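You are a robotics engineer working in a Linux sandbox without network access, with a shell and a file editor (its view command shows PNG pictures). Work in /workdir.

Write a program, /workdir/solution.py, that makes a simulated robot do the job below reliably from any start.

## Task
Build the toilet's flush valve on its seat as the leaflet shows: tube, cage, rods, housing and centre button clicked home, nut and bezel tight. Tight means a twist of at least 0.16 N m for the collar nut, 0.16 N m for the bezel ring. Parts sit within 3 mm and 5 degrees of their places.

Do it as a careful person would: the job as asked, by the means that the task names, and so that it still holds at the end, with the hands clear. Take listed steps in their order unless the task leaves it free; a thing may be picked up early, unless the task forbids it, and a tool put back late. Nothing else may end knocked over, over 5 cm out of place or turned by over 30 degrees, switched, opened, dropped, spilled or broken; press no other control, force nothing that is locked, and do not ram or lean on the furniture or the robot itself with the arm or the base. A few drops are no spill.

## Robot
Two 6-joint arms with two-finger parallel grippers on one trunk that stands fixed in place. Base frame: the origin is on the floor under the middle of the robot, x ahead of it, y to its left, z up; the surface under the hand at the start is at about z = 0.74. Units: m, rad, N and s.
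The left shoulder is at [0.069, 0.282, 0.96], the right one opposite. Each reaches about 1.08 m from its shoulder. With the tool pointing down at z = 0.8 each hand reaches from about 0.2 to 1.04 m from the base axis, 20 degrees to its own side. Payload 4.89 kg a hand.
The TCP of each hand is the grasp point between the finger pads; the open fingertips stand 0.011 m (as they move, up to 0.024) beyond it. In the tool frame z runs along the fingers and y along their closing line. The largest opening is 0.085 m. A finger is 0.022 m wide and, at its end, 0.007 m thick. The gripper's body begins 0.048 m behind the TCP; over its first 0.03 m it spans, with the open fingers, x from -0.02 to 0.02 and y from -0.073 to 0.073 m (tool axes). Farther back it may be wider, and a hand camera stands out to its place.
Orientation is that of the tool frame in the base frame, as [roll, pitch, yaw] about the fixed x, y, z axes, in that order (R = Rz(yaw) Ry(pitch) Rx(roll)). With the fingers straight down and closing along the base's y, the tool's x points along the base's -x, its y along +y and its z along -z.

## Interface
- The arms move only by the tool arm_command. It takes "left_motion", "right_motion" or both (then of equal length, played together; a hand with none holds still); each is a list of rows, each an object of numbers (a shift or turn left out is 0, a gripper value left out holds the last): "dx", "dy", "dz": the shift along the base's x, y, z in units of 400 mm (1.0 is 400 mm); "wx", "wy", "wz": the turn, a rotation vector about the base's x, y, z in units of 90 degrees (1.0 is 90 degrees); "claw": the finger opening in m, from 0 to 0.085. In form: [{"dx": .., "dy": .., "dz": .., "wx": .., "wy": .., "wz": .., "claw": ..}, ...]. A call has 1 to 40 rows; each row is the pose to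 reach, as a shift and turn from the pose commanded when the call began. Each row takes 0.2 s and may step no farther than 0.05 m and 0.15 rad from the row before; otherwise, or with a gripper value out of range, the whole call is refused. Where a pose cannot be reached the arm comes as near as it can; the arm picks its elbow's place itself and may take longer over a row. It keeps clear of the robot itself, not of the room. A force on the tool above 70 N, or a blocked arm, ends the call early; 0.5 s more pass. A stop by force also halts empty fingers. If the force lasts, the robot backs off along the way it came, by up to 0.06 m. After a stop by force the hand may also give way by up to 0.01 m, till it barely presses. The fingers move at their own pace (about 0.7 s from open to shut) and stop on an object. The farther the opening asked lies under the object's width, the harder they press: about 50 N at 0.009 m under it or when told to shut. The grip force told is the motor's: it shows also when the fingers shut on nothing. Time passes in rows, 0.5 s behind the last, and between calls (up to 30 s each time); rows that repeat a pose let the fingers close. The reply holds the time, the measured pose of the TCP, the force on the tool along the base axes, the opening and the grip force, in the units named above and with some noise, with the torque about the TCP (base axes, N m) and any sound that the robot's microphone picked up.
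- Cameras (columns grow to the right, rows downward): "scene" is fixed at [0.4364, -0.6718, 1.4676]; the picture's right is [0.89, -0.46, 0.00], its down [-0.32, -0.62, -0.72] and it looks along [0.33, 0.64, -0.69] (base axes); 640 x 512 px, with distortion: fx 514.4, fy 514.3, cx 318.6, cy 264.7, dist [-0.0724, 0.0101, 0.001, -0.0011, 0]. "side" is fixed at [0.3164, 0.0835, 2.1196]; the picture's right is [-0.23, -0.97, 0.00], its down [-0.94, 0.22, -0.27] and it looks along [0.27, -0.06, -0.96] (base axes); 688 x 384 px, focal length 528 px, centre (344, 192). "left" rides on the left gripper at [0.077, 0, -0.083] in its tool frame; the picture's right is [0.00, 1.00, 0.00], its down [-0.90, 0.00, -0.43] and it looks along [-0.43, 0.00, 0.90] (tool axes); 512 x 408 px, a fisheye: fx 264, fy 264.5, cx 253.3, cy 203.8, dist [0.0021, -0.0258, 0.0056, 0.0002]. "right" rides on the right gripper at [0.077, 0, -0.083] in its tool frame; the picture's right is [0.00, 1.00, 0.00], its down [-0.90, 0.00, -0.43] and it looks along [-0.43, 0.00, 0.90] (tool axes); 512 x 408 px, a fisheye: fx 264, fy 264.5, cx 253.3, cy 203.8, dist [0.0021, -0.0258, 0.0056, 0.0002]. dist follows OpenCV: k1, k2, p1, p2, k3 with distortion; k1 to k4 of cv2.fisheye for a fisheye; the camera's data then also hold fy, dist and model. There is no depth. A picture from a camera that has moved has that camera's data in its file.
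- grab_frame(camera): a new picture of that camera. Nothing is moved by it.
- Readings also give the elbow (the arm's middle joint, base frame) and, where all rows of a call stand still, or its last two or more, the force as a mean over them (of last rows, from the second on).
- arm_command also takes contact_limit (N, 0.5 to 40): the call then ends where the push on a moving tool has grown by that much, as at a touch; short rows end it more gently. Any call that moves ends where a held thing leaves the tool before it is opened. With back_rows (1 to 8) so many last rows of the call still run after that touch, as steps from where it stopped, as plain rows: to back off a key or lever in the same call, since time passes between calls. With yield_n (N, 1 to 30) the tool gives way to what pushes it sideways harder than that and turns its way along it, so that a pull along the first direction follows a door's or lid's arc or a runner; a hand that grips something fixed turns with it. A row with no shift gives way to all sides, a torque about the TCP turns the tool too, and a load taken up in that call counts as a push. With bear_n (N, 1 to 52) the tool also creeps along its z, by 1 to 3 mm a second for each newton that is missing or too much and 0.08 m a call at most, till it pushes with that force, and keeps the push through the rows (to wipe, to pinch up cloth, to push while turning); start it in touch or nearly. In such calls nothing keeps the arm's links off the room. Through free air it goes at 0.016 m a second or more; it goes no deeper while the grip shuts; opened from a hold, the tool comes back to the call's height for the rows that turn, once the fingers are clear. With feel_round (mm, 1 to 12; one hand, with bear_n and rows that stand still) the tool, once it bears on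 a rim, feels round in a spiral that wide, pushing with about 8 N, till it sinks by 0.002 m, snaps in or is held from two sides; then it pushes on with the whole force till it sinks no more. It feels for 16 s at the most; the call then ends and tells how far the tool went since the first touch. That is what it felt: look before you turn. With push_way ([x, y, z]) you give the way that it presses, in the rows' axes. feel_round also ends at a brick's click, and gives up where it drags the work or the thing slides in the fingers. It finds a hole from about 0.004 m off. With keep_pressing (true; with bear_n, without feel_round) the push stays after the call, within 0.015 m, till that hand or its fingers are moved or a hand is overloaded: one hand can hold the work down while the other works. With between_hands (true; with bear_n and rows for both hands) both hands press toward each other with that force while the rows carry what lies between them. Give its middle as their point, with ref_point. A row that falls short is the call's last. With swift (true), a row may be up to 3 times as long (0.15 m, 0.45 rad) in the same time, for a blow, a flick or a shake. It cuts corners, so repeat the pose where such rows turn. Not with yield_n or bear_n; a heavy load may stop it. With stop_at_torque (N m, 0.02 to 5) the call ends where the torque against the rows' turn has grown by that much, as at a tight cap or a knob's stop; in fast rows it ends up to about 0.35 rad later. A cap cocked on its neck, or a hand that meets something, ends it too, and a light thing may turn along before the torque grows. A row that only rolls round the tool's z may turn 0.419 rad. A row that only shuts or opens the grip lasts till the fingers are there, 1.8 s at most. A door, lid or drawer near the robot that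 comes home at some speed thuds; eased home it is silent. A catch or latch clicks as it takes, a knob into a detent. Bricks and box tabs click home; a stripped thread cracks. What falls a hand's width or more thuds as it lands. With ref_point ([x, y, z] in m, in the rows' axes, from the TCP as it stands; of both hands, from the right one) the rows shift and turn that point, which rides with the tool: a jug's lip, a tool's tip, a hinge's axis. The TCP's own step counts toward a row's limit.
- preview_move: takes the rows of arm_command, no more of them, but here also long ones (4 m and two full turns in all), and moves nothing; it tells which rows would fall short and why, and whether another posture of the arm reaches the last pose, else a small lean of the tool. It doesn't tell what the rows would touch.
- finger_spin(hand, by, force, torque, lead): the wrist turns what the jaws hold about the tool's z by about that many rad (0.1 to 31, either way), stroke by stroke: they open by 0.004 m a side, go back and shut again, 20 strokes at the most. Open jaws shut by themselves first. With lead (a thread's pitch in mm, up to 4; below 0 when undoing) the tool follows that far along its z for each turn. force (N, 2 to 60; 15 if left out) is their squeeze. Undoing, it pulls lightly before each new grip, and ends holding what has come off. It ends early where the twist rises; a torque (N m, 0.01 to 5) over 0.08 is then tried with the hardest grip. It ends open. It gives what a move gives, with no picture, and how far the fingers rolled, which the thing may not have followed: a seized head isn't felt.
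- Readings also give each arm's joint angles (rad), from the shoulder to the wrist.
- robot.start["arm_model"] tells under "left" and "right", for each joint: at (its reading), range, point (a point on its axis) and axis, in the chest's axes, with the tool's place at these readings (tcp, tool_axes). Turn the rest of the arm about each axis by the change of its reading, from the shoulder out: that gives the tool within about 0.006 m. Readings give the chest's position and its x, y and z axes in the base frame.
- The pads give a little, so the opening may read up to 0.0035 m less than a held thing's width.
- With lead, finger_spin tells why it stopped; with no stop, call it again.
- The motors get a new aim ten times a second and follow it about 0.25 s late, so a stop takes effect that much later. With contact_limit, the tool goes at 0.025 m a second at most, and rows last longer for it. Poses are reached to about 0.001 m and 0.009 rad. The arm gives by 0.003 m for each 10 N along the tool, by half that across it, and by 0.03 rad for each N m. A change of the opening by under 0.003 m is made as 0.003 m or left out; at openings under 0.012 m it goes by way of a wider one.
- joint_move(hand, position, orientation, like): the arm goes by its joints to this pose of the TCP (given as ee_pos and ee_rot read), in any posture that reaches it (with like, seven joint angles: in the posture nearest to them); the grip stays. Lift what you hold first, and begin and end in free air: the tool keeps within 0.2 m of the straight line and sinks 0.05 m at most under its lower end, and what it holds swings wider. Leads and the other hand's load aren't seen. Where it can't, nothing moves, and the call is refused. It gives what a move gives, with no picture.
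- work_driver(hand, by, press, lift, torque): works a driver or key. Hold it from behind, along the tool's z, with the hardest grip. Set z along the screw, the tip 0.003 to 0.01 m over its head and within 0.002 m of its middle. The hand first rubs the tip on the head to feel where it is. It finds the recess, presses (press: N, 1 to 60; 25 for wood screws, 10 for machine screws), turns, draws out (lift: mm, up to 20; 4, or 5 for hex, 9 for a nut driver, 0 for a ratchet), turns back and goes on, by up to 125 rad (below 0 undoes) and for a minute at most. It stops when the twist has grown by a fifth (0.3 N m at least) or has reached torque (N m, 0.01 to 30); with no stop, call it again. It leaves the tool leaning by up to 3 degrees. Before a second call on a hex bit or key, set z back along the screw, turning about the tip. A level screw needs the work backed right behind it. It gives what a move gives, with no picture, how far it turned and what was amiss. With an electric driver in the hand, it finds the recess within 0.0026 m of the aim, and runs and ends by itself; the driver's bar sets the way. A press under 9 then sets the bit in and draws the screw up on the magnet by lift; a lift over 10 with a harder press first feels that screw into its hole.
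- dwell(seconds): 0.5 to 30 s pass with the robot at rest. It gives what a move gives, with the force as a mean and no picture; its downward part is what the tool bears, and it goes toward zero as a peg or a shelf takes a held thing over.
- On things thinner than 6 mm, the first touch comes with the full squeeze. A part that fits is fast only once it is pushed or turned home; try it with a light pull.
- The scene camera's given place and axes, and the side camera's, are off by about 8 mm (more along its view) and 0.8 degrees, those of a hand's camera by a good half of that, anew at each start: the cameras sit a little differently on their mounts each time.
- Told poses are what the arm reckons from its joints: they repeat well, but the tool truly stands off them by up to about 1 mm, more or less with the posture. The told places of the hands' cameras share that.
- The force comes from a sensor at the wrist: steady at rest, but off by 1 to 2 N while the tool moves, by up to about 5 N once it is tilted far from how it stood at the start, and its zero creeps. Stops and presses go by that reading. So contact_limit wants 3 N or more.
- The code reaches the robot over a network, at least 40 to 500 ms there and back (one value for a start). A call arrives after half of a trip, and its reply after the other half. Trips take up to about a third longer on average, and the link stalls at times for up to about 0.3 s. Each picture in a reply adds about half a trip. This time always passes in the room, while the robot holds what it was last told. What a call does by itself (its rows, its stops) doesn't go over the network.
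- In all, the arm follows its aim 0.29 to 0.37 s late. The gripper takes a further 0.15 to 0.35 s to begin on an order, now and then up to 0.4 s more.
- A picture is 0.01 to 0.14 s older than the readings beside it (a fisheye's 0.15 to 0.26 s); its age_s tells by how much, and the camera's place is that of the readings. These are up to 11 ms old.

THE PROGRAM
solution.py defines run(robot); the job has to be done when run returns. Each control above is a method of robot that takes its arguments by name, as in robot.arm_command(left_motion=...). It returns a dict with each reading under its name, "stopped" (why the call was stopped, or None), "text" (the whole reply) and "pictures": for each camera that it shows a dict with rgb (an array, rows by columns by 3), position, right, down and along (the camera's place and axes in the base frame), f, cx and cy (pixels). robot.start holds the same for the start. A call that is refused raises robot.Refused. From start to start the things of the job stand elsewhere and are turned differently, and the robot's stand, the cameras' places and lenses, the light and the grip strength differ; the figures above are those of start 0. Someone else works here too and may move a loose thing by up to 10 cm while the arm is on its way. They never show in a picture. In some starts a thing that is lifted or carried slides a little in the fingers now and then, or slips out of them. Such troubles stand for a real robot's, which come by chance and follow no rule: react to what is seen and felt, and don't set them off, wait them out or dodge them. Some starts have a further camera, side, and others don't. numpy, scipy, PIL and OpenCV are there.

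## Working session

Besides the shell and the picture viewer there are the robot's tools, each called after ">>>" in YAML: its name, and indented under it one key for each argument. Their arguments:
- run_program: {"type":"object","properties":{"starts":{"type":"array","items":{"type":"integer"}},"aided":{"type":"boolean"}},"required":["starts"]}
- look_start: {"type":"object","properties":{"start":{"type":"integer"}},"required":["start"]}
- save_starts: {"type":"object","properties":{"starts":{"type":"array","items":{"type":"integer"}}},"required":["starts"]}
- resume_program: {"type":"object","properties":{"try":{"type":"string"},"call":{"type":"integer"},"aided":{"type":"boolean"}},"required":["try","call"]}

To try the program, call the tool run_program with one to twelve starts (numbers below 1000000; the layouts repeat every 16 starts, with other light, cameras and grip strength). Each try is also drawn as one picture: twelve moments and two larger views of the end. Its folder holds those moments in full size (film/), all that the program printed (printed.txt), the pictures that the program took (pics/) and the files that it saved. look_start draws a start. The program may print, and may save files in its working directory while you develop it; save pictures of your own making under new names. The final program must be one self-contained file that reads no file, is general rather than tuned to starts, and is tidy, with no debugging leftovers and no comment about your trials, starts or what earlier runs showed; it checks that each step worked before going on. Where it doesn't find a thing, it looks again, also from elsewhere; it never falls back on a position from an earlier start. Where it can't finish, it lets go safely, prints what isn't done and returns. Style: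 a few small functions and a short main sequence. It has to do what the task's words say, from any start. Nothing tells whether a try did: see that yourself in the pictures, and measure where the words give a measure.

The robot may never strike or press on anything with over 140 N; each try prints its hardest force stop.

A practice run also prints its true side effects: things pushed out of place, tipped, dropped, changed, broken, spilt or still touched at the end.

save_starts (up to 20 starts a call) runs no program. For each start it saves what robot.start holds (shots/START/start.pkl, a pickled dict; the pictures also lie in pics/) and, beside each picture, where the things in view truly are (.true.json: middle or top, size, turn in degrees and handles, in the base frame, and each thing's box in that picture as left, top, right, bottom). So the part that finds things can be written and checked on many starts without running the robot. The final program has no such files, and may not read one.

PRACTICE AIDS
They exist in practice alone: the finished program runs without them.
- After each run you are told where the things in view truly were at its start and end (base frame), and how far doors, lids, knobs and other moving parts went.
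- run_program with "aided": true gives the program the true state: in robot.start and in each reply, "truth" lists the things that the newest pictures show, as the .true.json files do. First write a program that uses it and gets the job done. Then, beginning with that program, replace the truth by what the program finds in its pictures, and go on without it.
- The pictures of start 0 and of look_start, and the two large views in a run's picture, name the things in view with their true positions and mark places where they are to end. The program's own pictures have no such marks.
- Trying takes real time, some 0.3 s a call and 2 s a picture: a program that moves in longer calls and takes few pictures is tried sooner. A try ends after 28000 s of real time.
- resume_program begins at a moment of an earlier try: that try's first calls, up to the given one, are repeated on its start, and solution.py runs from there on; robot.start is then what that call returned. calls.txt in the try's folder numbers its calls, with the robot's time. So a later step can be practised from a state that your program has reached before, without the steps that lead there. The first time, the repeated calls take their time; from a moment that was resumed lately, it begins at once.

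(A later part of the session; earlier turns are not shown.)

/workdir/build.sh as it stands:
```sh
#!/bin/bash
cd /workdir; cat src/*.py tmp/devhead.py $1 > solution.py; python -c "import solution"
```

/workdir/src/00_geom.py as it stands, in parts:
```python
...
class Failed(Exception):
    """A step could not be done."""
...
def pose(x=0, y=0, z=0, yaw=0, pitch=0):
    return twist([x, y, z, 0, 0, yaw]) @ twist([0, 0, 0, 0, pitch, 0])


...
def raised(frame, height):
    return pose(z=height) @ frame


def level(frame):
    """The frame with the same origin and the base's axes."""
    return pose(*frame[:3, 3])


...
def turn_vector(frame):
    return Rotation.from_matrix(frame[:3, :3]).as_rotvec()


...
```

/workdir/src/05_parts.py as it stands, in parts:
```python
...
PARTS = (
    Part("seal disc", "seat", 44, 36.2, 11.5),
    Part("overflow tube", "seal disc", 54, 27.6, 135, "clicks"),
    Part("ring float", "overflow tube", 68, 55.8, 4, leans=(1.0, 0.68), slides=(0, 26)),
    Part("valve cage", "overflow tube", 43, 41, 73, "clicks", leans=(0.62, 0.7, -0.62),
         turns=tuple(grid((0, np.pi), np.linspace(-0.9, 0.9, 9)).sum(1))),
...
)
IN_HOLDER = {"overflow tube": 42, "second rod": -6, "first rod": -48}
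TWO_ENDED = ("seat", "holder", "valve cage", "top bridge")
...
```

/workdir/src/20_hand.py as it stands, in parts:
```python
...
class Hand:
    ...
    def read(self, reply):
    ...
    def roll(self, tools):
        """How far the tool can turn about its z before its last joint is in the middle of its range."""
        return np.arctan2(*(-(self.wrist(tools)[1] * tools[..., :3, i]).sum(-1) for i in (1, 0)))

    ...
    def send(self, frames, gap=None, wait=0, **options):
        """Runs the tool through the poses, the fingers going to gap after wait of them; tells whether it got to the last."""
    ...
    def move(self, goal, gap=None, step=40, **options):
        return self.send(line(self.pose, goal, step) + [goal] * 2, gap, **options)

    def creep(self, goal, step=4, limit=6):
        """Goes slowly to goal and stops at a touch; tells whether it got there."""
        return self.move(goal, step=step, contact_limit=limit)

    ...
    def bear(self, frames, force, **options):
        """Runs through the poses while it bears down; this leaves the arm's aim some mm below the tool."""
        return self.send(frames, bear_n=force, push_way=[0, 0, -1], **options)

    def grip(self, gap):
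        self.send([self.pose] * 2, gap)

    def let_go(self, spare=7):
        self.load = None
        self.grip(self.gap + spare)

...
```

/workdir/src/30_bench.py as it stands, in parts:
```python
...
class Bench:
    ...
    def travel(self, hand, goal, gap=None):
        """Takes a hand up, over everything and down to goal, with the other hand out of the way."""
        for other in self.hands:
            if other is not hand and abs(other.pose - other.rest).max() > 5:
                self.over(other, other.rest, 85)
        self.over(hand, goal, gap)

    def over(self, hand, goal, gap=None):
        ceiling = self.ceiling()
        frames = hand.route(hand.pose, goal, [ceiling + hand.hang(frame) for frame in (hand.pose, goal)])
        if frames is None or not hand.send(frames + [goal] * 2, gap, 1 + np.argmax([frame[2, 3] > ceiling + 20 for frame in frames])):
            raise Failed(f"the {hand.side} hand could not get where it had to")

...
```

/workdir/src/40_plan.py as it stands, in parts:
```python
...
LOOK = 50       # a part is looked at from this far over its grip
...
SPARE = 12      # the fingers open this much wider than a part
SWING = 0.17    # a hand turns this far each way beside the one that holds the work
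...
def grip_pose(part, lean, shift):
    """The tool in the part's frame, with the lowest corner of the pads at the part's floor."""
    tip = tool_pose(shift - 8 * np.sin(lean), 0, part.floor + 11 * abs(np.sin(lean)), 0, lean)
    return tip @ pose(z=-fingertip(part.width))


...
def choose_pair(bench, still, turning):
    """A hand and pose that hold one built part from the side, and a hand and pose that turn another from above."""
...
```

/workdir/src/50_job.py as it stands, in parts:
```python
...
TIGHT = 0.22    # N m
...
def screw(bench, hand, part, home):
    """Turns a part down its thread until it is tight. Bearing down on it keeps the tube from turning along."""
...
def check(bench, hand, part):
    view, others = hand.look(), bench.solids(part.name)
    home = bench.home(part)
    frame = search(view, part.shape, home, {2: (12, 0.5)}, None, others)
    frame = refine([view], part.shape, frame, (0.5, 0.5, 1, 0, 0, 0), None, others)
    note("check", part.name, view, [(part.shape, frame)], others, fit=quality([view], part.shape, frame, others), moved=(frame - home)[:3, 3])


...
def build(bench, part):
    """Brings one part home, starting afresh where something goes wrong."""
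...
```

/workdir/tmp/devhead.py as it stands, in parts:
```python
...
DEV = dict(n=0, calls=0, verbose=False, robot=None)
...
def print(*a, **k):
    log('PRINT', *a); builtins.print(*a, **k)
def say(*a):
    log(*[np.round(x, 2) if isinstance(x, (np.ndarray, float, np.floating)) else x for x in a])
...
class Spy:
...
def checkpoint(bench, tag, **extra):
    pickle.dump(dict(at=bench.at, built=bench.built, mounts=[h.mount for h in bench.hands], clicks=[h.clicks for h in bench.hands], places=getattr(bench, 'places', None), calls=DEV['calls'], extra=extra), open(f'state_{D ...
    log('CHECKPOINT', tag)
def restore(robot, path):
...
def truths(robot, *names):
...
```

```bash
cd /workdir; cat src/40_plan.py src/50_job.py; cat tmp/devhead.py
```

```text
# ---------------------------------------------------------------- choosing a grip

AMPLE = 6       # more room than this round the hand is no better
LOOK = 50       # a part is looked at from this far over its grip
HOVER = 18      # and its place from this far over its first touch
SPARE = 12      # the fingers open this much wider than a part
SWING = 0.17    # a hand turns this far each way beside the one that holds the work
EVERY = np.arange(24) * np.pi / 12


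@dataclass
class Plan:
    hand: Hand
    grip: np.ndarray    # the tool's pose in the part's frame
    pick: float         # turn of the grip about the part's axis where it stands
    place: float        # and where it goes
    slide: float        # how far over its home it is let go


def grip_pose(part, lean, shift):
    """The tool in the part's frame, with the lowest corner of the pads at the part's floor."""
    tip = tool_pose(shift - 8 * np.sin(lean), 0, part.floor + 11 * abs(np.sin(lean)), 0, lean)
    return tip @ pose(z=-fingertip(part.width))


def room(hand, tool, gap, solids):
    """The least distance from the hand and its arm to the solids; below 0 if it would touch the table."""
    if lowest(whole_hand(round(gap)), tool) < TABLE + 1:
        return -AMPLE
    bones = hand.bones(tool)
    return min([spacing(whole_hand(round(gap)), tool, solids)]
               + [shape.distance(apply(inv(frame), bones), 70) - 58 for shape, frame in solids])


def merit(hand, tool, gap, solids, ceiling):
    """How well the hand can go straight down to this pose; below 0 it cannot."""
    if not hand.reaches([tool]):
        return -99
    column = [raised(tool, height) for height in np.linspace(0, max(ceiling + 40 - tool[2, 3], 0), 5)[1:]]
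    drawn = [near for far, near in zip(column, hand.drawn_in(column)) if norm(far - near) > 1]
    return min([AMPLE, room(hand, tool, gap, solids)] + [room(hand, near, gap, solids) - 5 for near in drawn])


def awkward(hand, tool):
    """A small cost for a camera that is not on the robot's side or a wrist that is turned far."""
    _, axis, end = hand.wrist(tool)
    return 0.5 * (1 + tool[:3, 0] @ axis / norm(axis)) + max(norm(end - hand.base) - 740, 0) / 60


def best_turn(hand, frame, grip, turns, gap, solids, ceiling, point, hover):
    """The best of the turns of a grip about a part's axis, as (worth, room, turn).

    From hover above it, the camera should see the point.
    """
    best = (-99, -99, 0)
    tools = [(frame @ pose(yaw=turn) @ grip, turn) for turn in turns]
    for cost, turn, tool in sorted(((awkward(hand, tool), turn, tool) for tool, turn in tools), key=lambda entry: entry[0]):
        if AMPLE - cost > best[0]:
            clear = merit(hand, tool, gap, solids, ceiling)
            sight = np.linspace(point, (raised(tool, hover) @ CAMERA)[:3, 3], 30)[5:]
            cost += 4 - min([4] + [shape.distance(apply(inv(at), sight)) / 3 for shape, at in solids])
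            best = max(best, (clear - cost, clear, turn))
    return best


def choose_grip(bench, part, home):
    """The hand and the grip with the most room, both where the part stands and where it goes."""
    frame, solids, ceiling = bench.at[part.name], bench.solids(part.name), bench.ceiling()
    options = [(4 * abs(lean - part.leans[0]) + 0.5 * (shift != -4 * bool(part.x)) + slide / 20
                + 0.3 * (hand.sign * (frame - home)[1, 3] < 0), hand, grip_pose(part, lean, shift), slide)
               for hand, lean, shift, slide in itertools.product(bench.hands, part.leans, (0, 4, -4), part.slides)]
    best, plan = 0, None
    for cost, hand, grip, slide in sorted(options, key=lambda option: option[0]):
        if 2 * AMPLE - cost > best:
            worth, clear, pick = best_turn(hand, frame, grip, part.turns or EVERY, part.width + SPARE, solids, ceiling,
                                           apply(frame, np.array([[0, 0, part.shape.height]]))[0], LOOK)
            if clear > 0.5 and worth + AMPLE - cost > best:
                places = (pick, pick + np.pi) if part.turns else EVERY
                more, clear, place = best_turn(hand, raised(home, slide), grip, places, part.width + 6, solids, ceiling,
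                                               raised(home, part.way)[:3, 3], part.way + HOVER - slide)
                if clear > 0.5 and worth + more - cost > best:
                    best, plan = worth + more - cost, Plan(hand, grip, pick, place, slide)
    return plan


def choose_pair(bench, still, turning):
    """A hand and pose that hold one built part from the side, and a hand and pose that turn another from above."""
    ceiling, options = bench.ceiling(), []
    for (holder, turner), lean, turn in itertools.product((bench.hands, bench.hands[::-1]), (np.pi / 2, -np.pi / 2), EVERY):
        side = bench.home(still) @ pose(yaw=turn) @ grip_pose(still, lean, 0)
        for quarter in (np.pi / 2, -np.pi / 2):
            top = bench.home(turning) @ pose(yaw=turn + quarter) @ grip_pose(turning, 0, 0)
            ends = [top @ pose(yaw=angle) for angle in (-SWING, SWING)]
            if holder.reaches([side]) and turner.reaches(ends):
                apart = norm(holder.bones(side)[:, None] - turner.bones(top), axis=-1).min()
                beside = [(whole_hand(round(still.width)), side)]
                clear = min(merit(holder, side, still.width + SPARE, bench.solids(still.name, "bezel ring"), ceiling),
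                            *(spacing(whole_hand(round(turning.width) + 6), end, beside) for end in ends))
                options.append((min(clear, 3) + min(apart, 260) / 50 - awkward(holder, side), clear, holder, side, turner, top))
    options = [option for option in options if option[1] > 0]
    if not options:
        raise Failed(f"the {still.name} cannot be held")
    say("pair", [(round(o[0], 1), round(o[1], 1), o[2].side, np.round(o[3][:3, 2], 2), round(o[3][2, 0])) for o in sorted(options, key=lambda o: -o[0])[:3]])
    return max(options, key=lambda option: option[0])[2:]


# ---------------------------------------------------------------- taking a part

def spot(bench, view, name):
    """Corrects where a loose thing stands from a picture."""
    shape, before, others = SHAPES[name], bench.at[name], bench.solids(name)
    turns = name in TWO_ENDED or abs(before[2, 2]) < 0.5
    pivot = level(before @ pose(z=shape.height / 2))
    frame = search(view, shape, before, {0: (10, 0.8), 1: (10, 0.8), 5: (0.09 * turns, 0.03)}, pivot, others)
    frame = refine([view], shape, frame, (1.5, 1.5, 0.1, 0, 0, 0.03 * turns), pivot, others)
    fit = quality([view], shape, frame, others)
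    note("spot", name, view, [(shape, frame)], others, fit=fit, moved=(frame - before)[:3, 3])
    if fit < 0.24 or norm((frame - before)[:3, 3]) > 5:
        raise Failed(f"the {name} is not where it was")
    if name == "centre button" and greenness([view], frame, others) < 0:
        raise Failed("the centre button lies the other way round")
    bench.at[name] = frame


def take(bench, part, plan):
    """Grips the part and lifts it clear."""
    hand, grip = plan.hand, pose(yaw=plan.pick) @ plan.grip
    bench.travel(hand, raised(bench.at[part.name] @ grip, LOOK), part.width + SPARE)
    spot(bench, hand.look(), part.name)
    if not hand.creep(bench.at[part.name] @ grip):
        raise Failed(f"something is in the way of the {part.name}")
    hand.grip(part.width - 9)
    if abs(hand.gap - part.width + 0.5) > 2.5:
        raise Failed(f"the {part.name} was not gripped")
    frame = bench.at.pop(part.name)
    hand.load, hand.held = part, inv(grip)
    ways = [pose()] + [pose(6 * np.cos(turn), 6 * np.sin(turn)) for turn in np.arange(8) * np.pi / 4]
    solids = [solid for solid in bench.solids("holder") if solid[0].boxes]
    aside = max(ways, key=lambda way: min([3] + [spacing(part.shape, way @ raised(frame, height), solids) for height in (8, 16, 24)]))
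    hand.send(line(hand.pose, aside @ raised(hand.pose, 2), 3) + line(aside @ raised(hand.pose, 2), aside @ raised(hand.pose, 25), 8))


# ---------------------------------------------------------------- putting it in place

def see_held(bench, hand, view):
    """Corrects how the part sits in the fingers from a picture."""
    part, others = hand.load, bench.solids()
    start, pivot = view.tool @ hand.held, view.tool @ pose(z=fingertip(part.width) - 10)
    slid = search(view, part.shape, start, {0: (8, 0.8), 2: (10, 1), 4: (0.24, 0.03)}, pivot, others)
    fits = [refine([view], part.shape, frame, (1, 0.7, 1, 0.004, 0.02, 0), pivot, others) for frame in (start, slid)]
    if part.name == "valve cage":
        fits = [refine([view], part.shape, frame, (0, 0, 0, 0, 0, 0.02), None, others) for frame in fits]
    stayed, moved = (quality([view], part.shape, frame, others) for frame in fits)
    new = inv(view.tool) @ fits[int(moved > 1.15 * stayed + 0.02)]
    note("held", part.name, view, [(part.shape, view.tool @ new)], others, fit=[stayed, moved], moved=(new - hand.held)[:3, 3], tilt=turn_vector(new @ inv(hand.held)))
    hand.held = new


def see_place(bench, hand, view):
    """How far the picture shows the way in to lie beside where it was thought."""
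    part = hand.load
    shape, frame = SHAPES[part.mate], bench.at[part.mate]
    others = bench.solids(part.mate) + [(part.shape, view.tool @ hand.held)]
    entry = level(raised(bench.home(part), part.way))
    new = refine([view], shape, frame, (1, 1, 0.1, 0.005, 0.005, 0.005 * (part.mate in TWO_ENDED)), entry, others)
    note("mate", part.mate, view, [(shape, new)], others, fit=quality([view], shape, new, others), moved=(new @ inv(frame) @ entry - entry)[:3, 3], tilt=turn_vector(new @ inv(frame)))
    return (new @ inv(frame) @ entry - entry)[:2, 3]


def align(bench, plan):
    """Brings the held part just over its mate; returns its home as the hand's camera sees it."""
    hand, part = plan.hand, plan.hand.load
    home = nominal = bench.home(part) @ pose(yaw=plan.place - plan.pick)
    bench.travel(hand, raised(home, part.way + HOVER) @ inv(hand.held))
    shifts = []
    for height in (5, 2):
        view = hand.look()
        see_held(bench, hand, view)
        shifts.append(see_place(bench, hand, view))
        home = pose(*np.mean(shifts, axis=0)) @ nominal
        hand.move(raised(home, part.way + height) @ inv(hand.held), step=6)
    return home


def lower(hand, home, depth):
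    """Lowers the held part until it is within depth of home, feeling round where it catches."""
    for _ in range(4):
        hand.creep(raised(home, -6) @ inv(hand.held), step=3)
        say("down", (hand.pose @ hand.held - home)[:3, 3], hand.force)
        if (hand.pose @ hand.held - home)[2, 3] < depth:
            return
        hand.bear([hand.pose] * 5, 12, feel_round=3)
        brief(hand)
        home = pose(*(hand.pose @ hand.held - home)[:2, 3]) @ home
    raise Failed(f"the {hand.load.name} does not go down")


def place(bench, part):
    """Takes a part to its place and lets it go there."""
    plan = part.name in bench.at and choose_grip(bench, part, bench.home(part))
    if not plan:
        raise Failed(f"the {part.name} was not found where it can be gripped")
    hand = plan.hand
    say(part.name, hand.side, "lean", np.arccos(-plan.grip[2, 2]), "slide", plan.slide)
    take(bench, part, plan)
    home = align(bench, plan)
    if plan.slide:
        hand.creep(raised(home, plan.slide) @ inv(hand.held), 3)
    else:
        lower(hand, home, {"rests": 1.8, "clicks": 4, "screws": 9}[part.joint])
    for force in (22, 30) * (part.joint == "clicks"):
        if bench.unclicked() >= 0:
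            hand.press(force)
            say("press", force, (hand.pose @ hand.held - home)[:3, 3], hand.force, bench.unclicked())
    bench.at[part.name] = bench.home(part)
    bench.built.append(part.name)
    hand.let_go()
    hand.move(raised(hand.pose, 40), step=15)
    check(bench, hand, part)
    return hand, home


# ---------------------------------------------------------------- making it fast

TIGHT = 0.22    # N m

def press_top(bench, part):
    """Pushes a built part home with the fingertips."""
    height, gap = PRESSED[part.name]
    top = replace(part, floor=height, width=gap, leans=part.leans if part.turns else Part.leans)
    plan = choose_grip(bench, top, bench.at[part.name])
    if plan:
        hand, tool = plan.hand, bench.at[part.name] @ pose(yaw=plan.pick) @ plan.grip
        bench.travel(hand, raised(tool, 15), gap)
        hand.creep(raised(tool, -5), 3)
        for force in (28, 40):
            if bench.unclicked() > 0:
                hand.press(force)
                say("top", part.name, force, (hand.pose - tool)[:3, 3], hand.force, bench.unclicked())
        if bench.unclicked() > 0:
            hand.bear([hand.pose] * 8, 52)
            say("top", part.name, 52, (hand.pose - tool)[:3, 3], hand.force, bench.unclicked())
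        hand.send([raised(hand.pose, 45)] * 3)


def secure(bench, part):
    """Presses the built parts, the likeliest first, until every click has been heard."""
    clicking = [other for other in PARTS if other.name in bench.built and other.name in PRESSED]
    topmost = [other for other in clicking if not other.x and not other.turns][-1:]
    for other in sorted([other for other in clicking if other.x or other.turns][::-1] + topmost,
                        key=lambda other: (other is not part, other.name != part.mate)):
        if bench.unclicked() > 0:
            press_top(bench, other)
    if bench.unclicked() > 0:
        raise Failed(f"with the {part.name} on, a click is not home")


def screw(bench, hand, part, home):
    """Turns a part down its thread until it is tight. Bearing down on it keeps the tube from turning along."""
    seated = level(home) @ grip_pose(part, 0, 0)
    height, stops = 7, 0
    for stroke in range(9):
        tool = raised(seated, height)
        tool = tool @ pose(yaw=hand.roll(tool) - 2.8)
        turn = np.linspace(0, hand.roll(hand.pose) - 2.8, 18)
        if stroke:
            hand.send([raised(hand.pose, 22) @ pose(yaw=angle) for angle in turn] + [raised(tool, 22)] * 2)
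        else:
            bench.travel(hand, raised(tool, 15), part.width + SPARE)
        hand.move(tool, step=8)
        hand.grip(part.width - 10)
        if abs(hand.gap - part.width) > 3:
            raise Failed(f"the {part.name} was not gripped")
        step = 0.06 if stops else 0.15
        tight = not hand.bear([hand.pose @ pose(yaw=step * max(row - 2, 0)) for row in range(40)], 20, stop_at_torque=TIGHT)
        height = (hand.pose - seated)[2, 3]
        say("stroke", tight, height, hand.roll(hand.pose), hand.force, hand.reply[hand.side + "_wrist_torque"][2], re.findall("heard.*", hand.reply["text"]))
        checkpoint(bench, "stroke", home=home, side=hand.side, quiet=True)
        stops = (stops + 1) * (tight and height < 2)
        height = max(height + 0.4, 0)
        hand.let_go(SPARE)
        if stops == 2:
            hand.send([raised(hand.pose, 40)] * 3)
            return
    raise Failed(f"the {part.name} does not come tight")


def check(bench, hand, part):
    view, others = hand.look(), bench.solids(part.name)
    home = bench.home(part)
    frame = search(view, part.shape, home, {2: (12, 0.5)}, None, others)
    frame = refine([view], part.shape, frame, (0.5, 0.5, 1, 0, 0, 0), None, others)
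    note("check", part.name, view, [(part.shape, frame)], others, fit=quality([view], part.shape, frame, others), moved=(frame - home)[:3, 3])


# ---------------------------------------------------------------- the job

def build(bench, part):
    """Brings one part home, starting afresh where something goes wrong."""
    for attempt in range(5):
        try:
            hand, home = place(bench, part)
            if part.joint == "screws":
                screw(bench, hand, part, home)
                check(bench, hand, part)
            return secure(bench, part)
        except Failed as trouble:
            print(f"{trouble}; looking again")
            if part.name in bench.built or any(hand.load for hand in bench.hands):
                raise
            for hand in bench.hands:
                hand.let_go()
            look_again(bench, 30 * attempt * (-1) ** attempt)
            say({k: np.round(v[:3, 3]).astype(int).tolist() for k, v in bench.at.items() if k not in bench.built})
    raise Failed(f"the {part.name} could not be fitted")


def run(robot):
    robot = Spy(robot)
    bench = Bench(robot)
    try:
        look_round(bench)
        say("missing", [name for name in SHAPES if name not in bench.at])
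        for part in PARTS:
            checkpoint(bench, "before " + part.name, quiet=True)
            build(bench, part)
        for hand in bench.hands:
            bench.over(hand, hand.rest, 85)
        print("The valve is built.")
    except (Failed, robot.Refused) as trouble:
        print(f"Stopped: {trouble}. Not done: {', '.join(part.name for part in PARTS if part.name not in bench.built)}.")
    summary()


# ---- development only
import pickle, os, json, time
np.set_printoptions(suppress=True, precision=2, linewidth=200)
DEV = dict(n=0, calls=0, verbose=False, robot=None)
import builtins
def log(*a):
    with open('log.txt', 'a') as f: builtins.print(f"[{DEV['calls']}]", *a, file=f)
def print(*a, **k):
    log('PRINT', *a); builtins.print(*a, **k)
def say(*a):
    log(*[np.round(x, 2) if isinstance(x, (np.ndarray, float, np.floating)) else x for x in a])
def summary(): pass
def note(kind, name, view, items, others=(), **info):
    DEV['n'] += 1
    if 'tilt' in info: info['tilt'] = np.round(1000 * info['tilt'])
    log(f"#{DEV['n']} {kind} {name}", *[f"{k}={np.round(v, 2)}" for k, v in info.items()])
    os.makedirs('notes', exist_ok=True)
    names = {id(s): n for n, s in SHAPES.items()}
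    pickle.dump(dict(kind=kind, name=name, lens=view.lens, side=view.hand.side, mount=view.hand.mount, fingers=view.fingers.boxes,
                     items=[((s.rings, s.boxes, s.marks), f) for s, f in items], others=[((s.rings, s.boxes, s.marks), f) for s, f in others], info=info),
                open(f"notes/{DEV['n']:03d}.pkl", 'wb'))
class Spy:
    def __init__(self, robot): self._r = robot; self.start = robot.start; self.Refused = robot.Refused
    def __getattr__(self, name):
        def call(**kw):
            DEV['calls'] += 1
            r = getattr(self._r, name)(**kw)
            opts = {k: v for k, v in kw.items() if not k.endswith('_motion')}
            with open('replies.txt', 'a') as f: f.write(f"=== {DEV['calls']} {name} {opts}\n{r['text']}\n")
            DEV['last'] = r
            for l in re.findall('heard.*|.*left the tool.*|.*force on the tool (?!changed).*|.*blocked.*|.*short.*', r['text']): log('  >>', l[:150])
            return r
        return call
def checkpoint(bench, tag, **extra):
    pickle.dump(dict(at=bench.at, built=bench.built, mounts=[h.mount for h in bench.hands], clicks=[h.clicks for h in bench.hands], places=getattr(bench, 'places', None), calls=DEV['calls'], extra=extra), open(f'state_{DEV["calls"]}.pkl', 'wb'))
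    log('CHECKPOINT', tag)
def restore(robot, path):
    st = pickle.load(open(path, 'rb'))
    run_dir = os.path.dirname(path); start = int(run_dir.split('start')[-1]) % 16
    if 'arm_model' not in robot.start or 'left_ee_pos' not in robot.start:
        first = pickle.load(open(f'/workdir/shots/{start}/start.pkl', 'rb'))
        robot.start = {**first, **robot.dwell(seconds=0.5)}
    bench = Bench(robot); bench.at, bench.built = st['at'], st['built']
    for h, m in zip(bench.hands, st['mounts']): h.mount = m
    for h, c in zip(bench.hands, st.get('clicks', (0, 0))): h.clicks = c
    bench.places = st.get('places')
    DEV['calls'] += st['calls']
    return bench, st['extra']
def brief(hand):
    r = hand.reply; lines = [l for l in r['text'].split('\n') if not re.match(r'(left|right)[_ ]|chest|clock', l)]
    say(hand.pose[:3, 3], 'F', hand.force, 'gap', hand.gap, r[hand.side + '_grip_force'], ' | '.join(lines)[:500])
def truths(robot, *names):
    seen = {}
    for cam in ('scene', 'side', 'left', 'right'):
        try: r = robot.grab_frame(camera=cam)
        except robot.Refused: continue
        t = r.get('truth'); t = t.get('things', t) if isinstance(t, dict) else t
        for x in t or []: seen[x['name']] = x
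        if all(n in seen for n in names): break
    say(" ; ".join(f"{n[:4]} {seen[n]['centre'][2]} {seen[n]['yaw']}" for n in names if n in seen))
```

```bash
cd /workdir; cat tmp/main1.py; echo ------; cat dev.py; echo -----; cat tmp/pair.py; echo ----; cat tmp/plan.py; ls runs; tail -40 runs/023_start9/log.txt
```

```text
def run(robot):
    robot = Spy(robot)
    bench, ex = restore(robot, '/workdir/runs/023_start9/state_235.pkl')
    hand = [h for h in bench.hands if h.side == ex['side']][0]; home = ex['home']
    N = ('collar nut', 'overflow tube', 'top bridge')
    truths(robot, *N)
    hand.let_go(12); hand.send([raised(hand.pose, 40)] * 3)
    tool = level(home) @ tool_pose(0, 0, 12) @ pose(z=-fingertip(30))
    tool = tool @ pose(yaw=hand.roll(tool) - 2.8)
    bench.travel(hand, raised(tool, 25), 30); hand.creep(raised(tool, -4), 3); say((hand.pose - tool)[:3, 3], hand.gap)
    for f, t, n in [(30, .2, 20), (30, .2, 10), (30, .25, 8), (30, .3, 8), (40, .25, 8), (40, .3, 8), (40, .35, 8), (50, .3, 8), (50, .35, 8), (50, .4, 8), (50, .5, 8)]:
        a = hand.roll(hand.pose)
        if a < -2.2: break
        rows = [hand.pose @ pose(yaw=0.06 * i) for i in range(0, n)]
        done = hand.bear(rows[:1] * 4 + rows, f, stop_at_torque=t)
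        say(f, t, 'STOP' if not done else '', (hand.pose - tool)[:3, 3], hand.force, hand.reply[hand.side + '_wrist_torque'][2], a - hand.roll(hand.pose), hand.gap)
        truths(robot, *N)
------
"""offline helpers"""
import glob, pickle, json, time, types, sys
def build(parts=None):
    src=''.join(open(f).read() for f in sorted(glob.glob('/workdir/src/*.py')))
    m=types.ModuleType('sol'); sys.modules['sol']=m; exec(compile(src,'sol','exec'),m.__dict__); return m
S=build()
import numpy as np, cv2
class FakeHand:
    def __init__(s,side): s.side=side; s.mount=np.eye(4); s.gap=85
def overview(i):
    hands={s:FakeHand(s) for s in('left','right')}
    log=pickle.load(open(glob.glob(f'/workdir/runs/00[67]_start{i}/overview.pkl')[0],'rb'))
    return hands,[S.View(hands[s],p) for s,g,p in log]
def truth(i):
    seen={}
    for f in glob.glob(f'/workdir/shots/{i}/pics/*.true.json'):
        for t in json.load(open(f))['things']: seen[(t['name'],tuple(t['centre']))]=t
    return list(seen.values())
def sheet(ims,n,f):
    ims=list(ims)
    while len(ims)%n: ims.append(np.zeros_like(ims[0]))
    cv2.imwrite(f,np.vstack([np.hstack(ims[i:i+n]) for i in range(0,len(ims),n)]))
def overlay(view,items,scale=2,crop=None,others=()):
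    """items: (shape,pose); crop: half size in px round the first item"""
    im=cv2.resize(view.rgb.astype(np.uint8)[...,::-1],None,fx=scale,fy=scale,interpolation=cv2.INTER_CUBIC)
    c=None
    for k,(sh,fr) in enumerate(items):
        e=view.outline(sh,fr,[o for j,o in enumerate(items) if j!=k]+list(others))
        if len(e)==0: continue
        at=view.pixels(S.apply(fr,e[:,:3]))
        if c is None: c=(at.min(0)+at.max(0))/2
        for p in at: cv2.circle(im,tuple(int(v) for v in np.rint(((p+.5)*scale-.5)*16)),12,[(0,0,255),(255,0,255),(0,255,255),(255,255,0)][k%4],-1,cv2.LINE_AA,4)
    if crop:
        if c is None: c=np.array([256,204])
        im=cv2.getRectSubPix(im,(2*crop*scale,2*crop*scale),tuple(float(round(v)) for v in c*scale))
    return im
_cal={}
def survey(i,run='0*'):
    """calibrated survey views of a collecting run"""
    f=sorted(glob.glob(f'/workdir/runs/{run}_start{i}/overview.pkl'))[-1]
    log=pickle.load(open(f,'rb'))
    hands={s:FakeHand(s) for s in('left','right')}
    V=[(t,S.View(hands[s],p)) for t,s,g,p in log]
    cf=f.replace('overview.pkl','cal.pkl')
    try: m,seat=pickle.load(open(cf,'rb'))
    except FileNotFoundError:
        seat0=max(S.Survey([V[0][1]]).sightings('seat',np.eye(4)),key=lambda e:e[0])[1]
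        for s in hands: seat=S.calibrate([v for t,v in V if v.hand.side==s],seat0)
        m={s:hands[s].mount for s in hands}; pickle.dump((m,seat),open(cf,'wb'))
    for s in hands: hands[s].mount=m[s]
    return hands,seat,V
def truthd(i):
    return {t['name']:t for t in truth(i)}
def fake_bench(i):
    r=types.SimpleNamespace(start=pickle.load(open(f'/workdir/shots/{i}/start.pkl','rb')))
    return S.Bench(r)
SEATS={0:(720,-50),1:(570,100),2:(620,0),3:(670,100),4:(620,50),5:(620,-50),6:(670,100),7:(720,50),8:(520,50),9:(720,-50),10:(620,-100),11:(570,-50),12:(670,-100),13:(670,-50),14:(720,0),15:(570,0)}
-----
import sys; sys.path.insert(0,'/workdir')
from dev import *
S.say=print
P={p.name:p for p in S.PARTS}
for i in map(int,sys.argv[1:]):
    b=fake_bench(i); b.at['seat']=S.pose(*SEATS[i],740,np.pi/2); b.at['leaflet']=S.pose(SEATS[i][0]+230,SEATS[i][1],740,0,.52)
    for p in S.PARTS[:11]: b.at[p.name]=b.home(p)
    t=time.time()
    try: S.choose_pair(b,P['collar nut'],S.replace(P['overflow tube'],floor=156))
    except S.Failed as e: print(e)
    for p in S.PARTS: b.at[p.name]=b.home(p)
    try: S.choose_pair(b,S.replace(P['button housing'],floor=-2),P['bezel ring'])
    except S.Failed as e: print(e)
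    print(i,SEATS[i],time.time()-t)
----
import sys; sys.path.insert(0,'/workdir')
from dev import *
for i in map(int,sys.argv[1:]):
    b=fake_bench(i); b.at=pickle.load(open(f'tmp/at{i}.pkl','rb')); out=[]; t0=time.time()
    for p in S.PARTS:
        pl=S.choose_grip(b,p) if p.name in b.at else None
        if pl is None: out.append(p.name+' NONE')
        else:
            t=b.at[p.name]@S.pose(yaw=pl.pick)@pl.grip; u=S.raised(b.home(p),pl.slide)@S.pose(yaw=pl.place)@pl.grip
            lean=np.arctan2(-pl.grip[0,2],-pl.grip[2,2]); so=b.solids(p.name)
            r=S.room(pl.hand,t,p.width+S.SPARE,so),S.room(pl.hand,u,p.width+6,so)
            if r[0]<5 or abs(lean-p.leans[0])>.01 or p.x and abs(u[1,0]*np.sign(p.x)-1)>.1: out.append('%s %s l%.1f %.0f/%.0f y%.0f'%(p.name.split()[1],pl.hand.side[0],lean,*r,np.degrees(S.heading(-u[:,0]))))
        b.at[p.name]=b.home(p)
    print(i,'; '.join(out),round(time.time()-t0),flush=True)
002_start10
003_start15
004_start15
005_start15
006_start0
006_start1
006_start2
006_start3
006_start4
006_start5
006_start6
006_start7
007_start10
007_start11
007_start12
007_start13
007_start14
007_start15
007_start8
007_start9
008_start0
008_start1
008_start2
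008_start3
008_start4
008_start5
008_start6
008_start7
009_start4
010_start4
011_start4
012_start4
013_start4
014_start4
015_start4
016_start4
017_start4
018_start4
019_start4
020_start4
021_start4
022_start4
023_start0
023_start1
023_start3
023_start6
023_start8
023_start9
024_start9
[191] CHECKPOINT before top bridge
[191] top bridge right lean 0.0 slide 0
[194] #55 spot top bridge fit=0.73 moved=[0.44 0.3  0.03]
[200] #56 held top bridge fit=[0.67 0.66] moved=[ 0.    0.38 -0.88] tilt=[ 0. -3.  0.]
[200] #57 mate overflow tube fit=0.0 moved=[ 0.  0. -0.] tilt=[ 0.  0. -0.]
[202] #58 held top bridge fit=[0.66 0.66] moved=[-0.03  0.01  0.01] tilt=[ 0. -0. -0.]
[202] #59 mate overflow tube fit=0.0 moved=[ 0.  0. -0.] tilt=[ 0.  0. -0.]
[204] down [ 0.31 -0.06  0.55] [ 1.  -0.4  0.4]
[207] #60 check top bridge fit=0.59 moved=[0.16 0.04 0.43]
[207] CHECKPOINT before collar nut
[207] collar nut right lean 0.0 slide 0
[209] #61 spot collar nut fit=0.58 moved=[-0.51 -0.07  0.02]
[214] #62 held collar nut fit=[0.54 0.54] moved=[ 0.4   0.32 -0.64] tilt=[  0. -18.  -0.]
[214] #63 mate overflow tube fit=0.46 moved=[-0.49 -0.33  0.  ] tilt=[ 0.  0. -0.]
[216] #64 held collar nut fit=[0.43 0.43] moved=[ 0.02 -0.02 -0.06] tilt=[ 0. -8. -0.]
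[216] #65 mate overflow tube fit=0.54 moved=[-0.73 -0.41 -0.01] tilt=[-1. -0. -0.]
[218] down [-0.25 -0.26  7.39] [ 1.  -0.7  1.1]
[221] #66 check collar nut fit=0.38 moved=[-0.18 -0.28  4.23]
[225] stroke False 4.98 -2.74 [-2.6 -2.6 20.5] 0.02 []
[225] CHECKPOINT stroke
[230] stroke False 3.58 -2.75 [ 0.2 -4.3 20.8] 0.02 []
[230] CHECKPOINT stroke
[235] stroke False 1.88 -2.75 [-2.5 -1.8 18.9] 0.02 []
[235] CHECKPOINT stroke
[240] stroke False -0.82 -2.74 [-0.6 -1.3 18.1] 0.09 []
[240] CHECKPOINT stroke
[245] stroke False -5.12 -2.75 [ 1.5  0.  20.6] 0.07 []
[245] CHECKPOINT stroke
[250]   >> heard: pop
[250] stroke True -5.62 -0.28 [1.5 0.6 2.5] -0.04 ['heard: pop']
[250] CHECKPOINT stroke
[251]   >> heard: snap
[255] stroke False -1.12 0.58 [ 1.7 -1.2 19.6] 0.04 []
[255] CHECKPOINT stroke
[260] stroke False -5.12 -2.74 [ 1.8 -0.9 18.8] 0.04 []
[260] CHECKPOINT stroke
[265] stroke True -0.82 2.33 [ 1.1 -1.2  1.6] -0.03 []
[265] CHECKPOINT stroke
[266] PRINT the collar nut does not come tight; looking again
[266] PRINT Stopped: the collar nut does not come tight. Not done: button housing, ring button, centre button, bezel ring.
```

```bash
cd /workdir; python - <<'EOF'
import re
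s=open('src/50_job.py').read()
a=s.index('def screw('); b=s.index('def check(')
new='''def run_down(bench, hand, part, home):
    """Turns a part down its thread, stroke by stroke. Bearing down on it keeps the tube from turning along."""
    seated = level(home) @ grip_pose(part, 0, 0)
    for height in (7, 5.5, 3.7, 2):
        tool = raised(seated, height)
        tool = tool @ pose(yaw=hand.roll(tool) - 2.8)
        if height == 7:
            bench.travel(hand, raised(tool, 15), part.width + SPARE)
        else:
            hand.send([raised(hand.pose, 22) @ pose(yaw=angle) for angle in np.linspace(0, hand.roll(hand.pose) - 2.8, 18)]
                      + [raised(tool, 22)] * 2)
        hand.move(tool, step=8)
        hand.clasp(part)
        snug = not hand.bear([hand.pose @ pose(yaw=0.15 * max(row - 2, 0)) for row in range(40)], 18, stop_at_torque=SNUG)
        say("stroke", snug, (hand.pose - seated)[2, 3], hand.roll(hand.pose), hand.force, hand.reply[hand.side + "_wrist_torque"][2])
        hand.let_go(SPARE)
        checkpoint(bench, "stroke", home=home, side=hand.side, quiet=True)
    hand.send([raised(hand.pose, 40)] * 3)


def tighten(bench, part):
    """One hand holds the work from the side while the other turns from above, until the twist is there."""
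    still, turning, way = PAIRS[part.name]
    holder, side, turner, top = choose_pair(bench, still, turning)
    bench.travel(holder, side @ pose(z=-LOOK), still.width + SPARE)
    if not holder.creep(side):
        raise Failed(f"something is in the way of the {still.name}")
    holder.clasp(still)
    say("holder", (holder.pose - side)[:3, 3], holder.force, holder.gap)
    start = top @ pose(yaw=-way * SWING)
    bench.over(turner, raised(start, 30), turning.width + 6, 80)
    stops = 0
    for _ in range(25):
        if not turner.creep(start):
            raise Failed(f"something is in the way of the {turning.name}")
        turner.clasp(turning)
        t0 = turner.reply[turner.side + "_wrist_torque"][2]
        tight = not turner.send([turner.pose @ pose(yaw=way * angle) for angle in np.linspace(0, 2 * SWING, 12)], stop_at_torque=TIGHT)
        say("turn", tight, turn_vector(inv(start) @ turner.pose)[2], (turner.pose - top)[:3, 3], turner.force, t0, turner.reply[turner.side + "_wrist_torque"][2],
            "holder", turner.reply[holder.side + "_force"], turner.reply[holder.side + "_wrist_torque"], turner.reply["stopped"])
        if DEV.get("aided"): truths(bench.hands[0].robot, part.name, "overflow tube", "button housing")
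        turner.let_go(6)
        stops = (stops + 1) * tight
        if stops == 2:
            break
    turner.move(raised(turner.pose, 40), step=15)
    bench.over(turner, turner.rest, 85, 80)
    holder.let_go(SPARE)
    holder.move(holder.pose @ pose(z=-LOOK), step=15)
    if stops < 2:
        raise Failed(f"the {part.name} does not come tight")


'''
s=s[:a]+new+s[b:]
s=s.replace('TIGHT = 0.22    # N m\n','''SNUG, TIGHT = 0.12, 0.24    # N m
PAIRS = {"collar nut": (PART["collar nut"], replace(PART["overflow tube"], floor=156), -1),     # held, turned, and which way
         "bezel ring": (replace(PART["button housing"], floor=-2), PART["bezel ring"], 1)}

''')
s=s.replace('''                screw(bench, hand, part, home)
''','''                run_down(bench, hand, part, home)
                checkpoint(bench, "run down", quiet=True)
                tighten(bench, part)
''')
s=s.replace('''    hand.grip(part.width - 9)
    if abs(hand.gap - part.width + 0.5) > 2.5:
        raise Failed(f"the {part.name} was not gripped")
''','''    hand.clasp(part)
''')
s=s.replace('{"rests": 1.8, "clicks": 4, "screws": 9}','{"rests": 3.8, "clicks": 5.5, "screws": 9.3}')
open('src/50_job.py','w').write(s)
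s=open('src/20_hand.py').read()
s=s.replace('''    def let_go(self''','''    def clasp(self, part):
        self.grip(part.width - 9)
        if abs(self.gap - part.width + 0.5) > 2.5:
            raise Failed(f"the {part.name} was not gripped")

    def let_go(self''')
open('src/20_hand.py','w').write(s)
s=open('src/05_parts.py').read()
s=s.replace('IN_HOLDER = {','PART = {part.name: part for part in PARTS}\nIN_HOLDER = {')
open('src/05_parts.py','w').write(s)
s=open('src/30_bench.py').read()
s=s.replace('''    def over(self, hand, goal, gap=None):
        ceiling = self.ceiling()
''','''    def over(self, hand, goal, gap=None, extra=0):
        ceiling = self.ceiling() + extra
''')
open('src/30_bench.py','w').write(s)
EOF
cat > tmp/main1.py <<'EOF'
def run(robot):
    robot = Spy(robot); DEV['aided'] = True
    bench, ex = restore(robot, '/workdir/runs/023_start9/state_235.pkl')
    hand = [h for h in bench.hands if h.side == ex['side']][0]; home = ex['home']
    part = PART['collar nut']
    N = ('collar nut', 'overflow tube', 'top bridge')
    truths(robot, *N)
    hand.let_go(12); hand.send([raised(hand.pose, 40)] * 3)
    try: tighten(bench, part)
    except Failed as e: print(e)
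    truths(robot, *N)
    checkpoint(bench, 'nut tight')
EOF
./build.sh tmp/main1.py; sed -n 1,12p runs/023_start9/calls.txt; grep -n "" runs/023_start9/calls.txt | sed -n 233,238p | cut -c1-200
```

```text
1 4.6 s arm_command
2 8.0 s arm_command
3 8.1 s grab_frame
4 15.5 s arm_command
5 15.6 s grab_frame
6 22.1 s arm_command
7 22.2 s grab_frame
8 28.7 s arm_command
9 28.8 s grab_frame
10 33.0 s arm_command
11 33.1 s grab_frame
12 42.0 s arm_command
233:233 723.5 s arm_command
234:234 725.2 s arm_command
235:235 734.0 s arm_command
236:236 736.1 s arm_command
237:237 740.9 s arm_command
238:238 742.9 s arm_command
```

>>> resume_program:
  try: "023_start9"
  call: 235
  aided: true

```text
start 9: the program ran to its end; ended at 853 s after 53 calls; force stops 0; side effects: none; picture: runs/025_start9/film.png
truly, at the start (base frame, m): seal disc middle [0.583, 0.05, 0.752], turned 159.0 degrees; ring float middle [0.805, 0.112, 0.755], turned 37.0 degrees; stop collar middle [0.789, 0.299, 0.748], turned 106.0 degrees; small float middle [0.547, 0.189, 0.756], turned -37.0 degrees; slider weight middle [0.581, 0.25, 0.751], turned -162.0 degrees; top bridge middle [0.674, -0.224, 0.745], turned 101.0 degrees; ring button middle [0.697, -0.347, 0.754], turned -144.0 degrees; overflow tube middle [0.71, 0.244, 0.83], turned -121.0 degrees; valve cage middle [0.863, -0.008, 0.786], turned 112.0 degrees; guide rod middle [0.685, 0.203, 0.787], turned -121.0 degrees; guide rod middle [0.663, 0.167, 0.787], turned -121.0 degrees; collar nut middle [0.582, -0.112, 0.746], turned -26.0 degrees; button housing middle [0.753, -0.187, 0.756], turned -159.0 degrees; centre button middle [0.875, -0.367, 0.75], turned -136.0 degrees; bezel ring middle [0.853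, -0.234, 0.747], turned 175.0 degrees; parts holder middle [0.688, 0.208, 0.751], turned -121.0 degrees
truly, at the end (base frame, m): seal disc middle [0.72, -0.049, 0.796], turned -82.0 degrees; stop collar middle [0.72, -0.013, 0.875], turned 31.0 degrees; small float middle [0.72, -0.013, 0.899], turned -97.0 degrees; slider weight middle [0.72, -0.087, 0.878], turned -133.0 degrees; top bridge middle [0.72, -0.05, 0.931], turned -90.0 degrees; ring button middle [0.697, -0.347, 0.754], turned -144.0 degrees; overflow tube middle [0.72, -0.049, 0.878], turned -30.0 degrees; valve cage middle [0.72, -0.05, 0.829], turned 90.0 degrees; guide rod middle [0.72, -0.087, 0.899], turned -45.0 degrees; guide rod middle [0.72, -0.013, 0.899], turned 164.0 degrees; collar nut middle [0.72, -0.049, 0.942], turned 132.0 degrees; button housing middle [0.753, -0.187, 0.756], turned -159.0 degrees; centre button middle [0.875, -0.367, 0.75], turned -136.0 degrees; bezel ring middle [0.853, -0.234, 0.747], turned 175.0 degrees; parts holder middle [0.688, 0.208, 0.751], turned -121.0 degrees; leaflet middle [1.059, -0.088, 0.873], turned -95.0 degrees
```

```bash
cd /workdir; cut -c1-260 runs/025_start9/log.txt
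```

```text
[236] coll 0.943 131.0 ; over 0.878 -151.0 ; top  0.931 -90.0
[238] pair [(np.float64(6.6), np.float64(1.4), 'left', array([1., 0., 0.]), -1), (np.float64(6.6), np.float64(1.4), 'left', array([1., 0., 0.]), -1), (np.float64(6.6), np.float64(1.4), 'right', array([1., 0., 0.]), -1)]
[242] holder [0.34 0.06 0.3 ] [-3.4 -3.5 -0.1] 40.9
[246] turn False -0.34 [0.51 0.16 0.31] [ 1.1 -0.9  0.2] -0.01 -0.06 holder [-2.6, -3.6, -0.2] [-0.08, -0.13, 0.55] None
[247] coll 0.943 131.0 ; over 0.878 -132.0 ; butt 0.756 -159.0
[251] turn False -0.34 [ 0.01 -0.34  0.11] [ 2.6 -0.6  0.6] -0.02 -0.05 holder [-4.5, -4.3, -0.1] [-0.05, -0.12, 0.66] None
[252] coll 0.943 131.0 ; over 0.878 -113.0 ; butt 0.756 -159.0
[256] turn False -0.34 [ 0.01 -0.14  0.71] [ 2.1 -0.3  0.6] -0.02 -0.06 holder [-3.9, -4.3, 0.0] [-0.08, -0.07, 0.64] None
[257] coll 0.943 131.0 ; over 0.878 -94.0 ; butt 0.756 -159.0
[261] turn False -0.34 [0.41 0.66 0.21] [ 0.9 -1.  -0.1] -0.02 -0.05 holder [-2.7, -4.1, 0.0] [-0.05, -0.09, 0.65] None
[262] coll 0.943 131.0 ; over 0.878 -75.0 ; butt 0.756 -159.0
[266] turn False -0.34 [ 0.41 -0.04  0.71] [ 2.3 -3.   0. ] -0.03 -0.07 holder [-3.9, -1.8, 0.1] [-0.06, -0.09, 0.61] None
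[267] coll 0.943 131.0 ; over 0.878 -55.0 ; butt 0.756 -159.0
[271] turn False -0.33 [0.61 0.16 0.11] [ 1.3 -0.4  0.2] -0.02 -0.23 holder [-3.3, -3.7, 0.3] [-0.04, -0.06, 0.75] None
[272] coll 0.943 131.0 ; over 0.879 -36.0 ; butt 0.756 -159.0
[276] turn True -0.08 [ 0.11 -0.24 -0.09] [ 1.3 -0.9  0. ] -0.02 0.15 holder [-3.2, -3.0, 0.3] [-0.04, -0.03, 0.38] stopped in row 5 (right hand): the torque grew by the amount asked; the commanded pose is now the measured one
[277] coll 0.943 131.0 ; over 0.878 -32.0 ; butt 0.756 -159.0
[281] turn True -0.02 [ 0.11 -0.24  0.61] [ 0.9 -1.5  0.9] -0.02 0.25 holder [-3.1, -3.0, 0.1] [-0.06, -0.11, 0.31] stopped in row 4 (right hand): the torque grew by the amount asked; the commanded pose is now the measured one
[282] coll 0.943 131.0 ; over 0.878 -31.0 ; butt 0.756 -159.0
[288] coll 0.942 132.0 ; over 0.878 -30.0 ; top  0.931 -90.0
[288] CHECKPOINT nut tight
```

View /workdir/runs/025_start9/film.png

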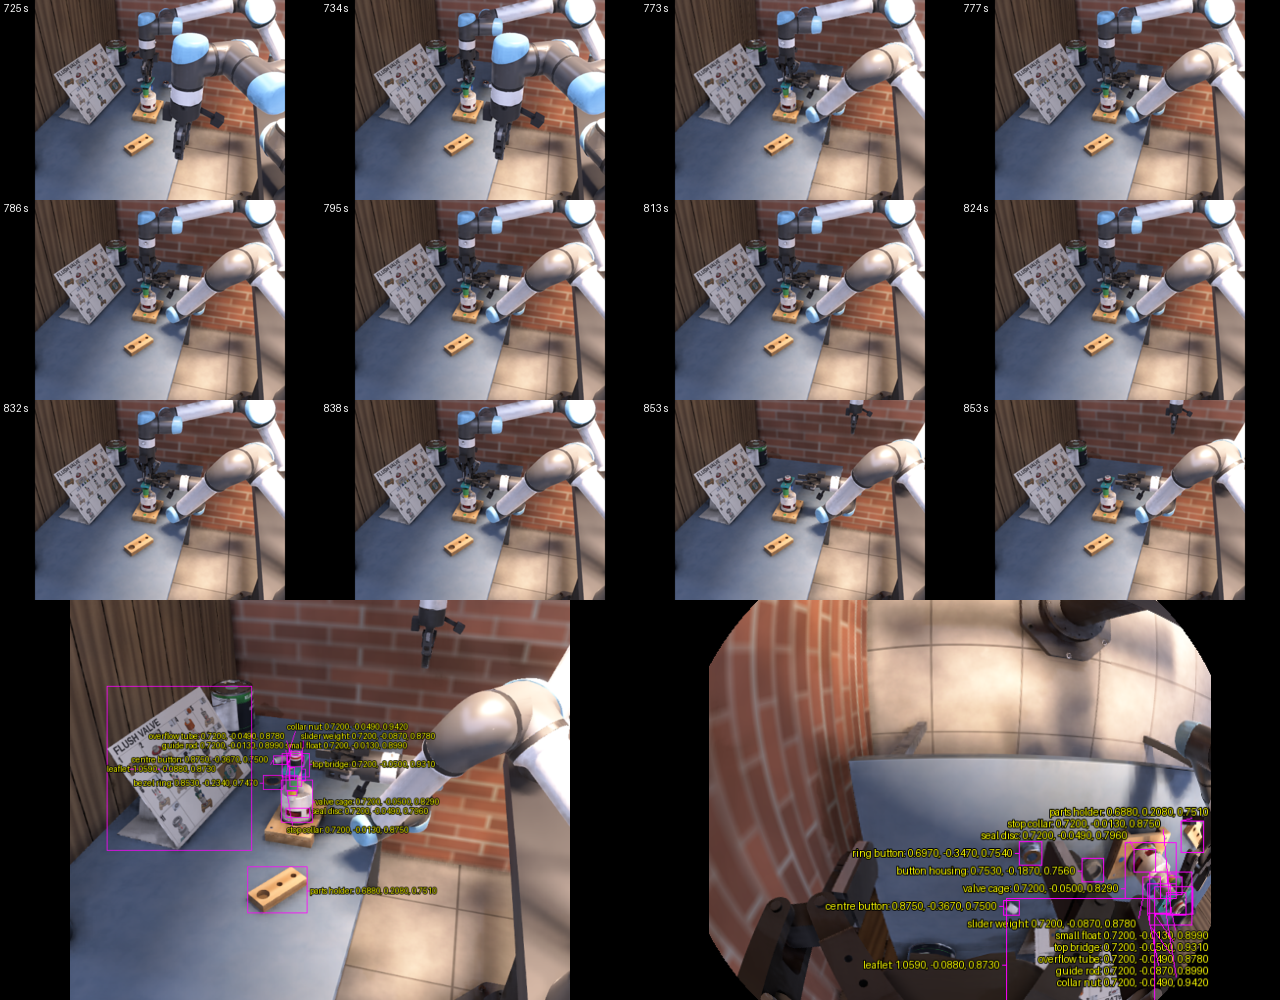

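```bash
cd /workdir; cat > tmp/main1.py <<'EOF'
def run(robot):
    robot = Spy(robot); DEV['aided'] = True
    bench, ex = restore(robot, '/workdir/runs/025_start9/state_288.pkl')
    try:
        for part in PARTS[11:]:
            checkpoint(bench, "before " + part.name, quiet=True)
            build(bench, part)
        for hand in bench.hands:
            bench.over(hand, hand.rest, 85)
    except Failed as e: print(e)
    checkpoint(bench, 'end')
EOF
./build.sh tmp/main1.py; tail -2 runs/025_start9/calls.txt
```

```text
287 852.9 s arm_command
288 853.0 s grab_frame
```

>>> resume_program:
  try: "025_start9"
  call: 288
  aided: true

```text
start 9: the program ran to its end; ended at 1175 s after 107 calls; force stops 0; side effects: none; picture: runs/026_start9/film.png
truly, at the start (base frame, m): seal disc middle [0.583, 0.05, 0.752], turned 159.0 degrees; ring float middle [0.805, 0.112, 0.755], turned 37.0 degrees; stop collar middle [0.789, 0.299, 0.748], turned 106.0 degrees; small float middle [0.547, 0.189, 0.756], turned -37.0 degrees; slider weight middle [0.581, 0.25, 0.751], turned -162.0 degrees; top bridge middle [0.674, -0.224, 0.745], turned 101.0 degrees; ring button middle [0.697, -0.347, 0.754], turned -144.0 degrees; overflow tube middle [0.71, 0.244, 0.83], turned -121.0 degrees; valve cage middle [0.863, -0.008, 0.786], turned 112.0 degrees; guide rod middle [0.685, 0.203, 0.787], turned -121.0 degrees; guide rod middle [0.663, 0.167, 0.787], turned -121.0 degrees; collar nut middle [0.582, -0.112, 0.746], turned -26.0 degrees; button housing middle [0.753, -0.187, 0.756], turned -159.0 degrees; centre button middle [0.875, -0.367, 0.75], turned -136.0 degrees; bezel ring middle [0.853, -0.234, 0.747], turned 175.0 degrees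; parts holder middle [0.688, 0.208, 0.751], turned -121.0 degrees
truly, at the end (base frame, m): seal disc middle [0.719, -0.05, 0.796], turned -79.0 degrees; stop collar middle [0.72, -0.013, 0.875], turned 31.0 degrees; small float middle [0.72, -0.013, 0.899], turned -97.0 degrees; slider weight middle [0.72, -0.087, 0.878], turned -133.0 degrees; top bridge middle [0.72, -0.05, 0.931], turned -90.0 degrees; ring button middle [0.719, -0.051, 0.98], turned -128.0 degrees; overflow tube middle [0.719, -0.05, 0.878], turned -28.0 degrees; valve cage middle [0.72, -0.05, 0.829], turned 90.0 degrees; guide rod middle [0.72, -0.087, 0.899], turned -45.0 degrees; guide rod middle [0.72, -0.013, 0.899], turned 164.0 degrees; collar nut middle [0.719, -0.05, 0.942], turned 134.0 degrees; button housing middle [0.719, -0.05, 0.966], turned -142.0 degrees; centre button middle [0.719, -0.05, 0.985], turned -59.0 degrees; bezel ring middle [0.719, -0.05, 0.978], turned -160.0 degrees
```

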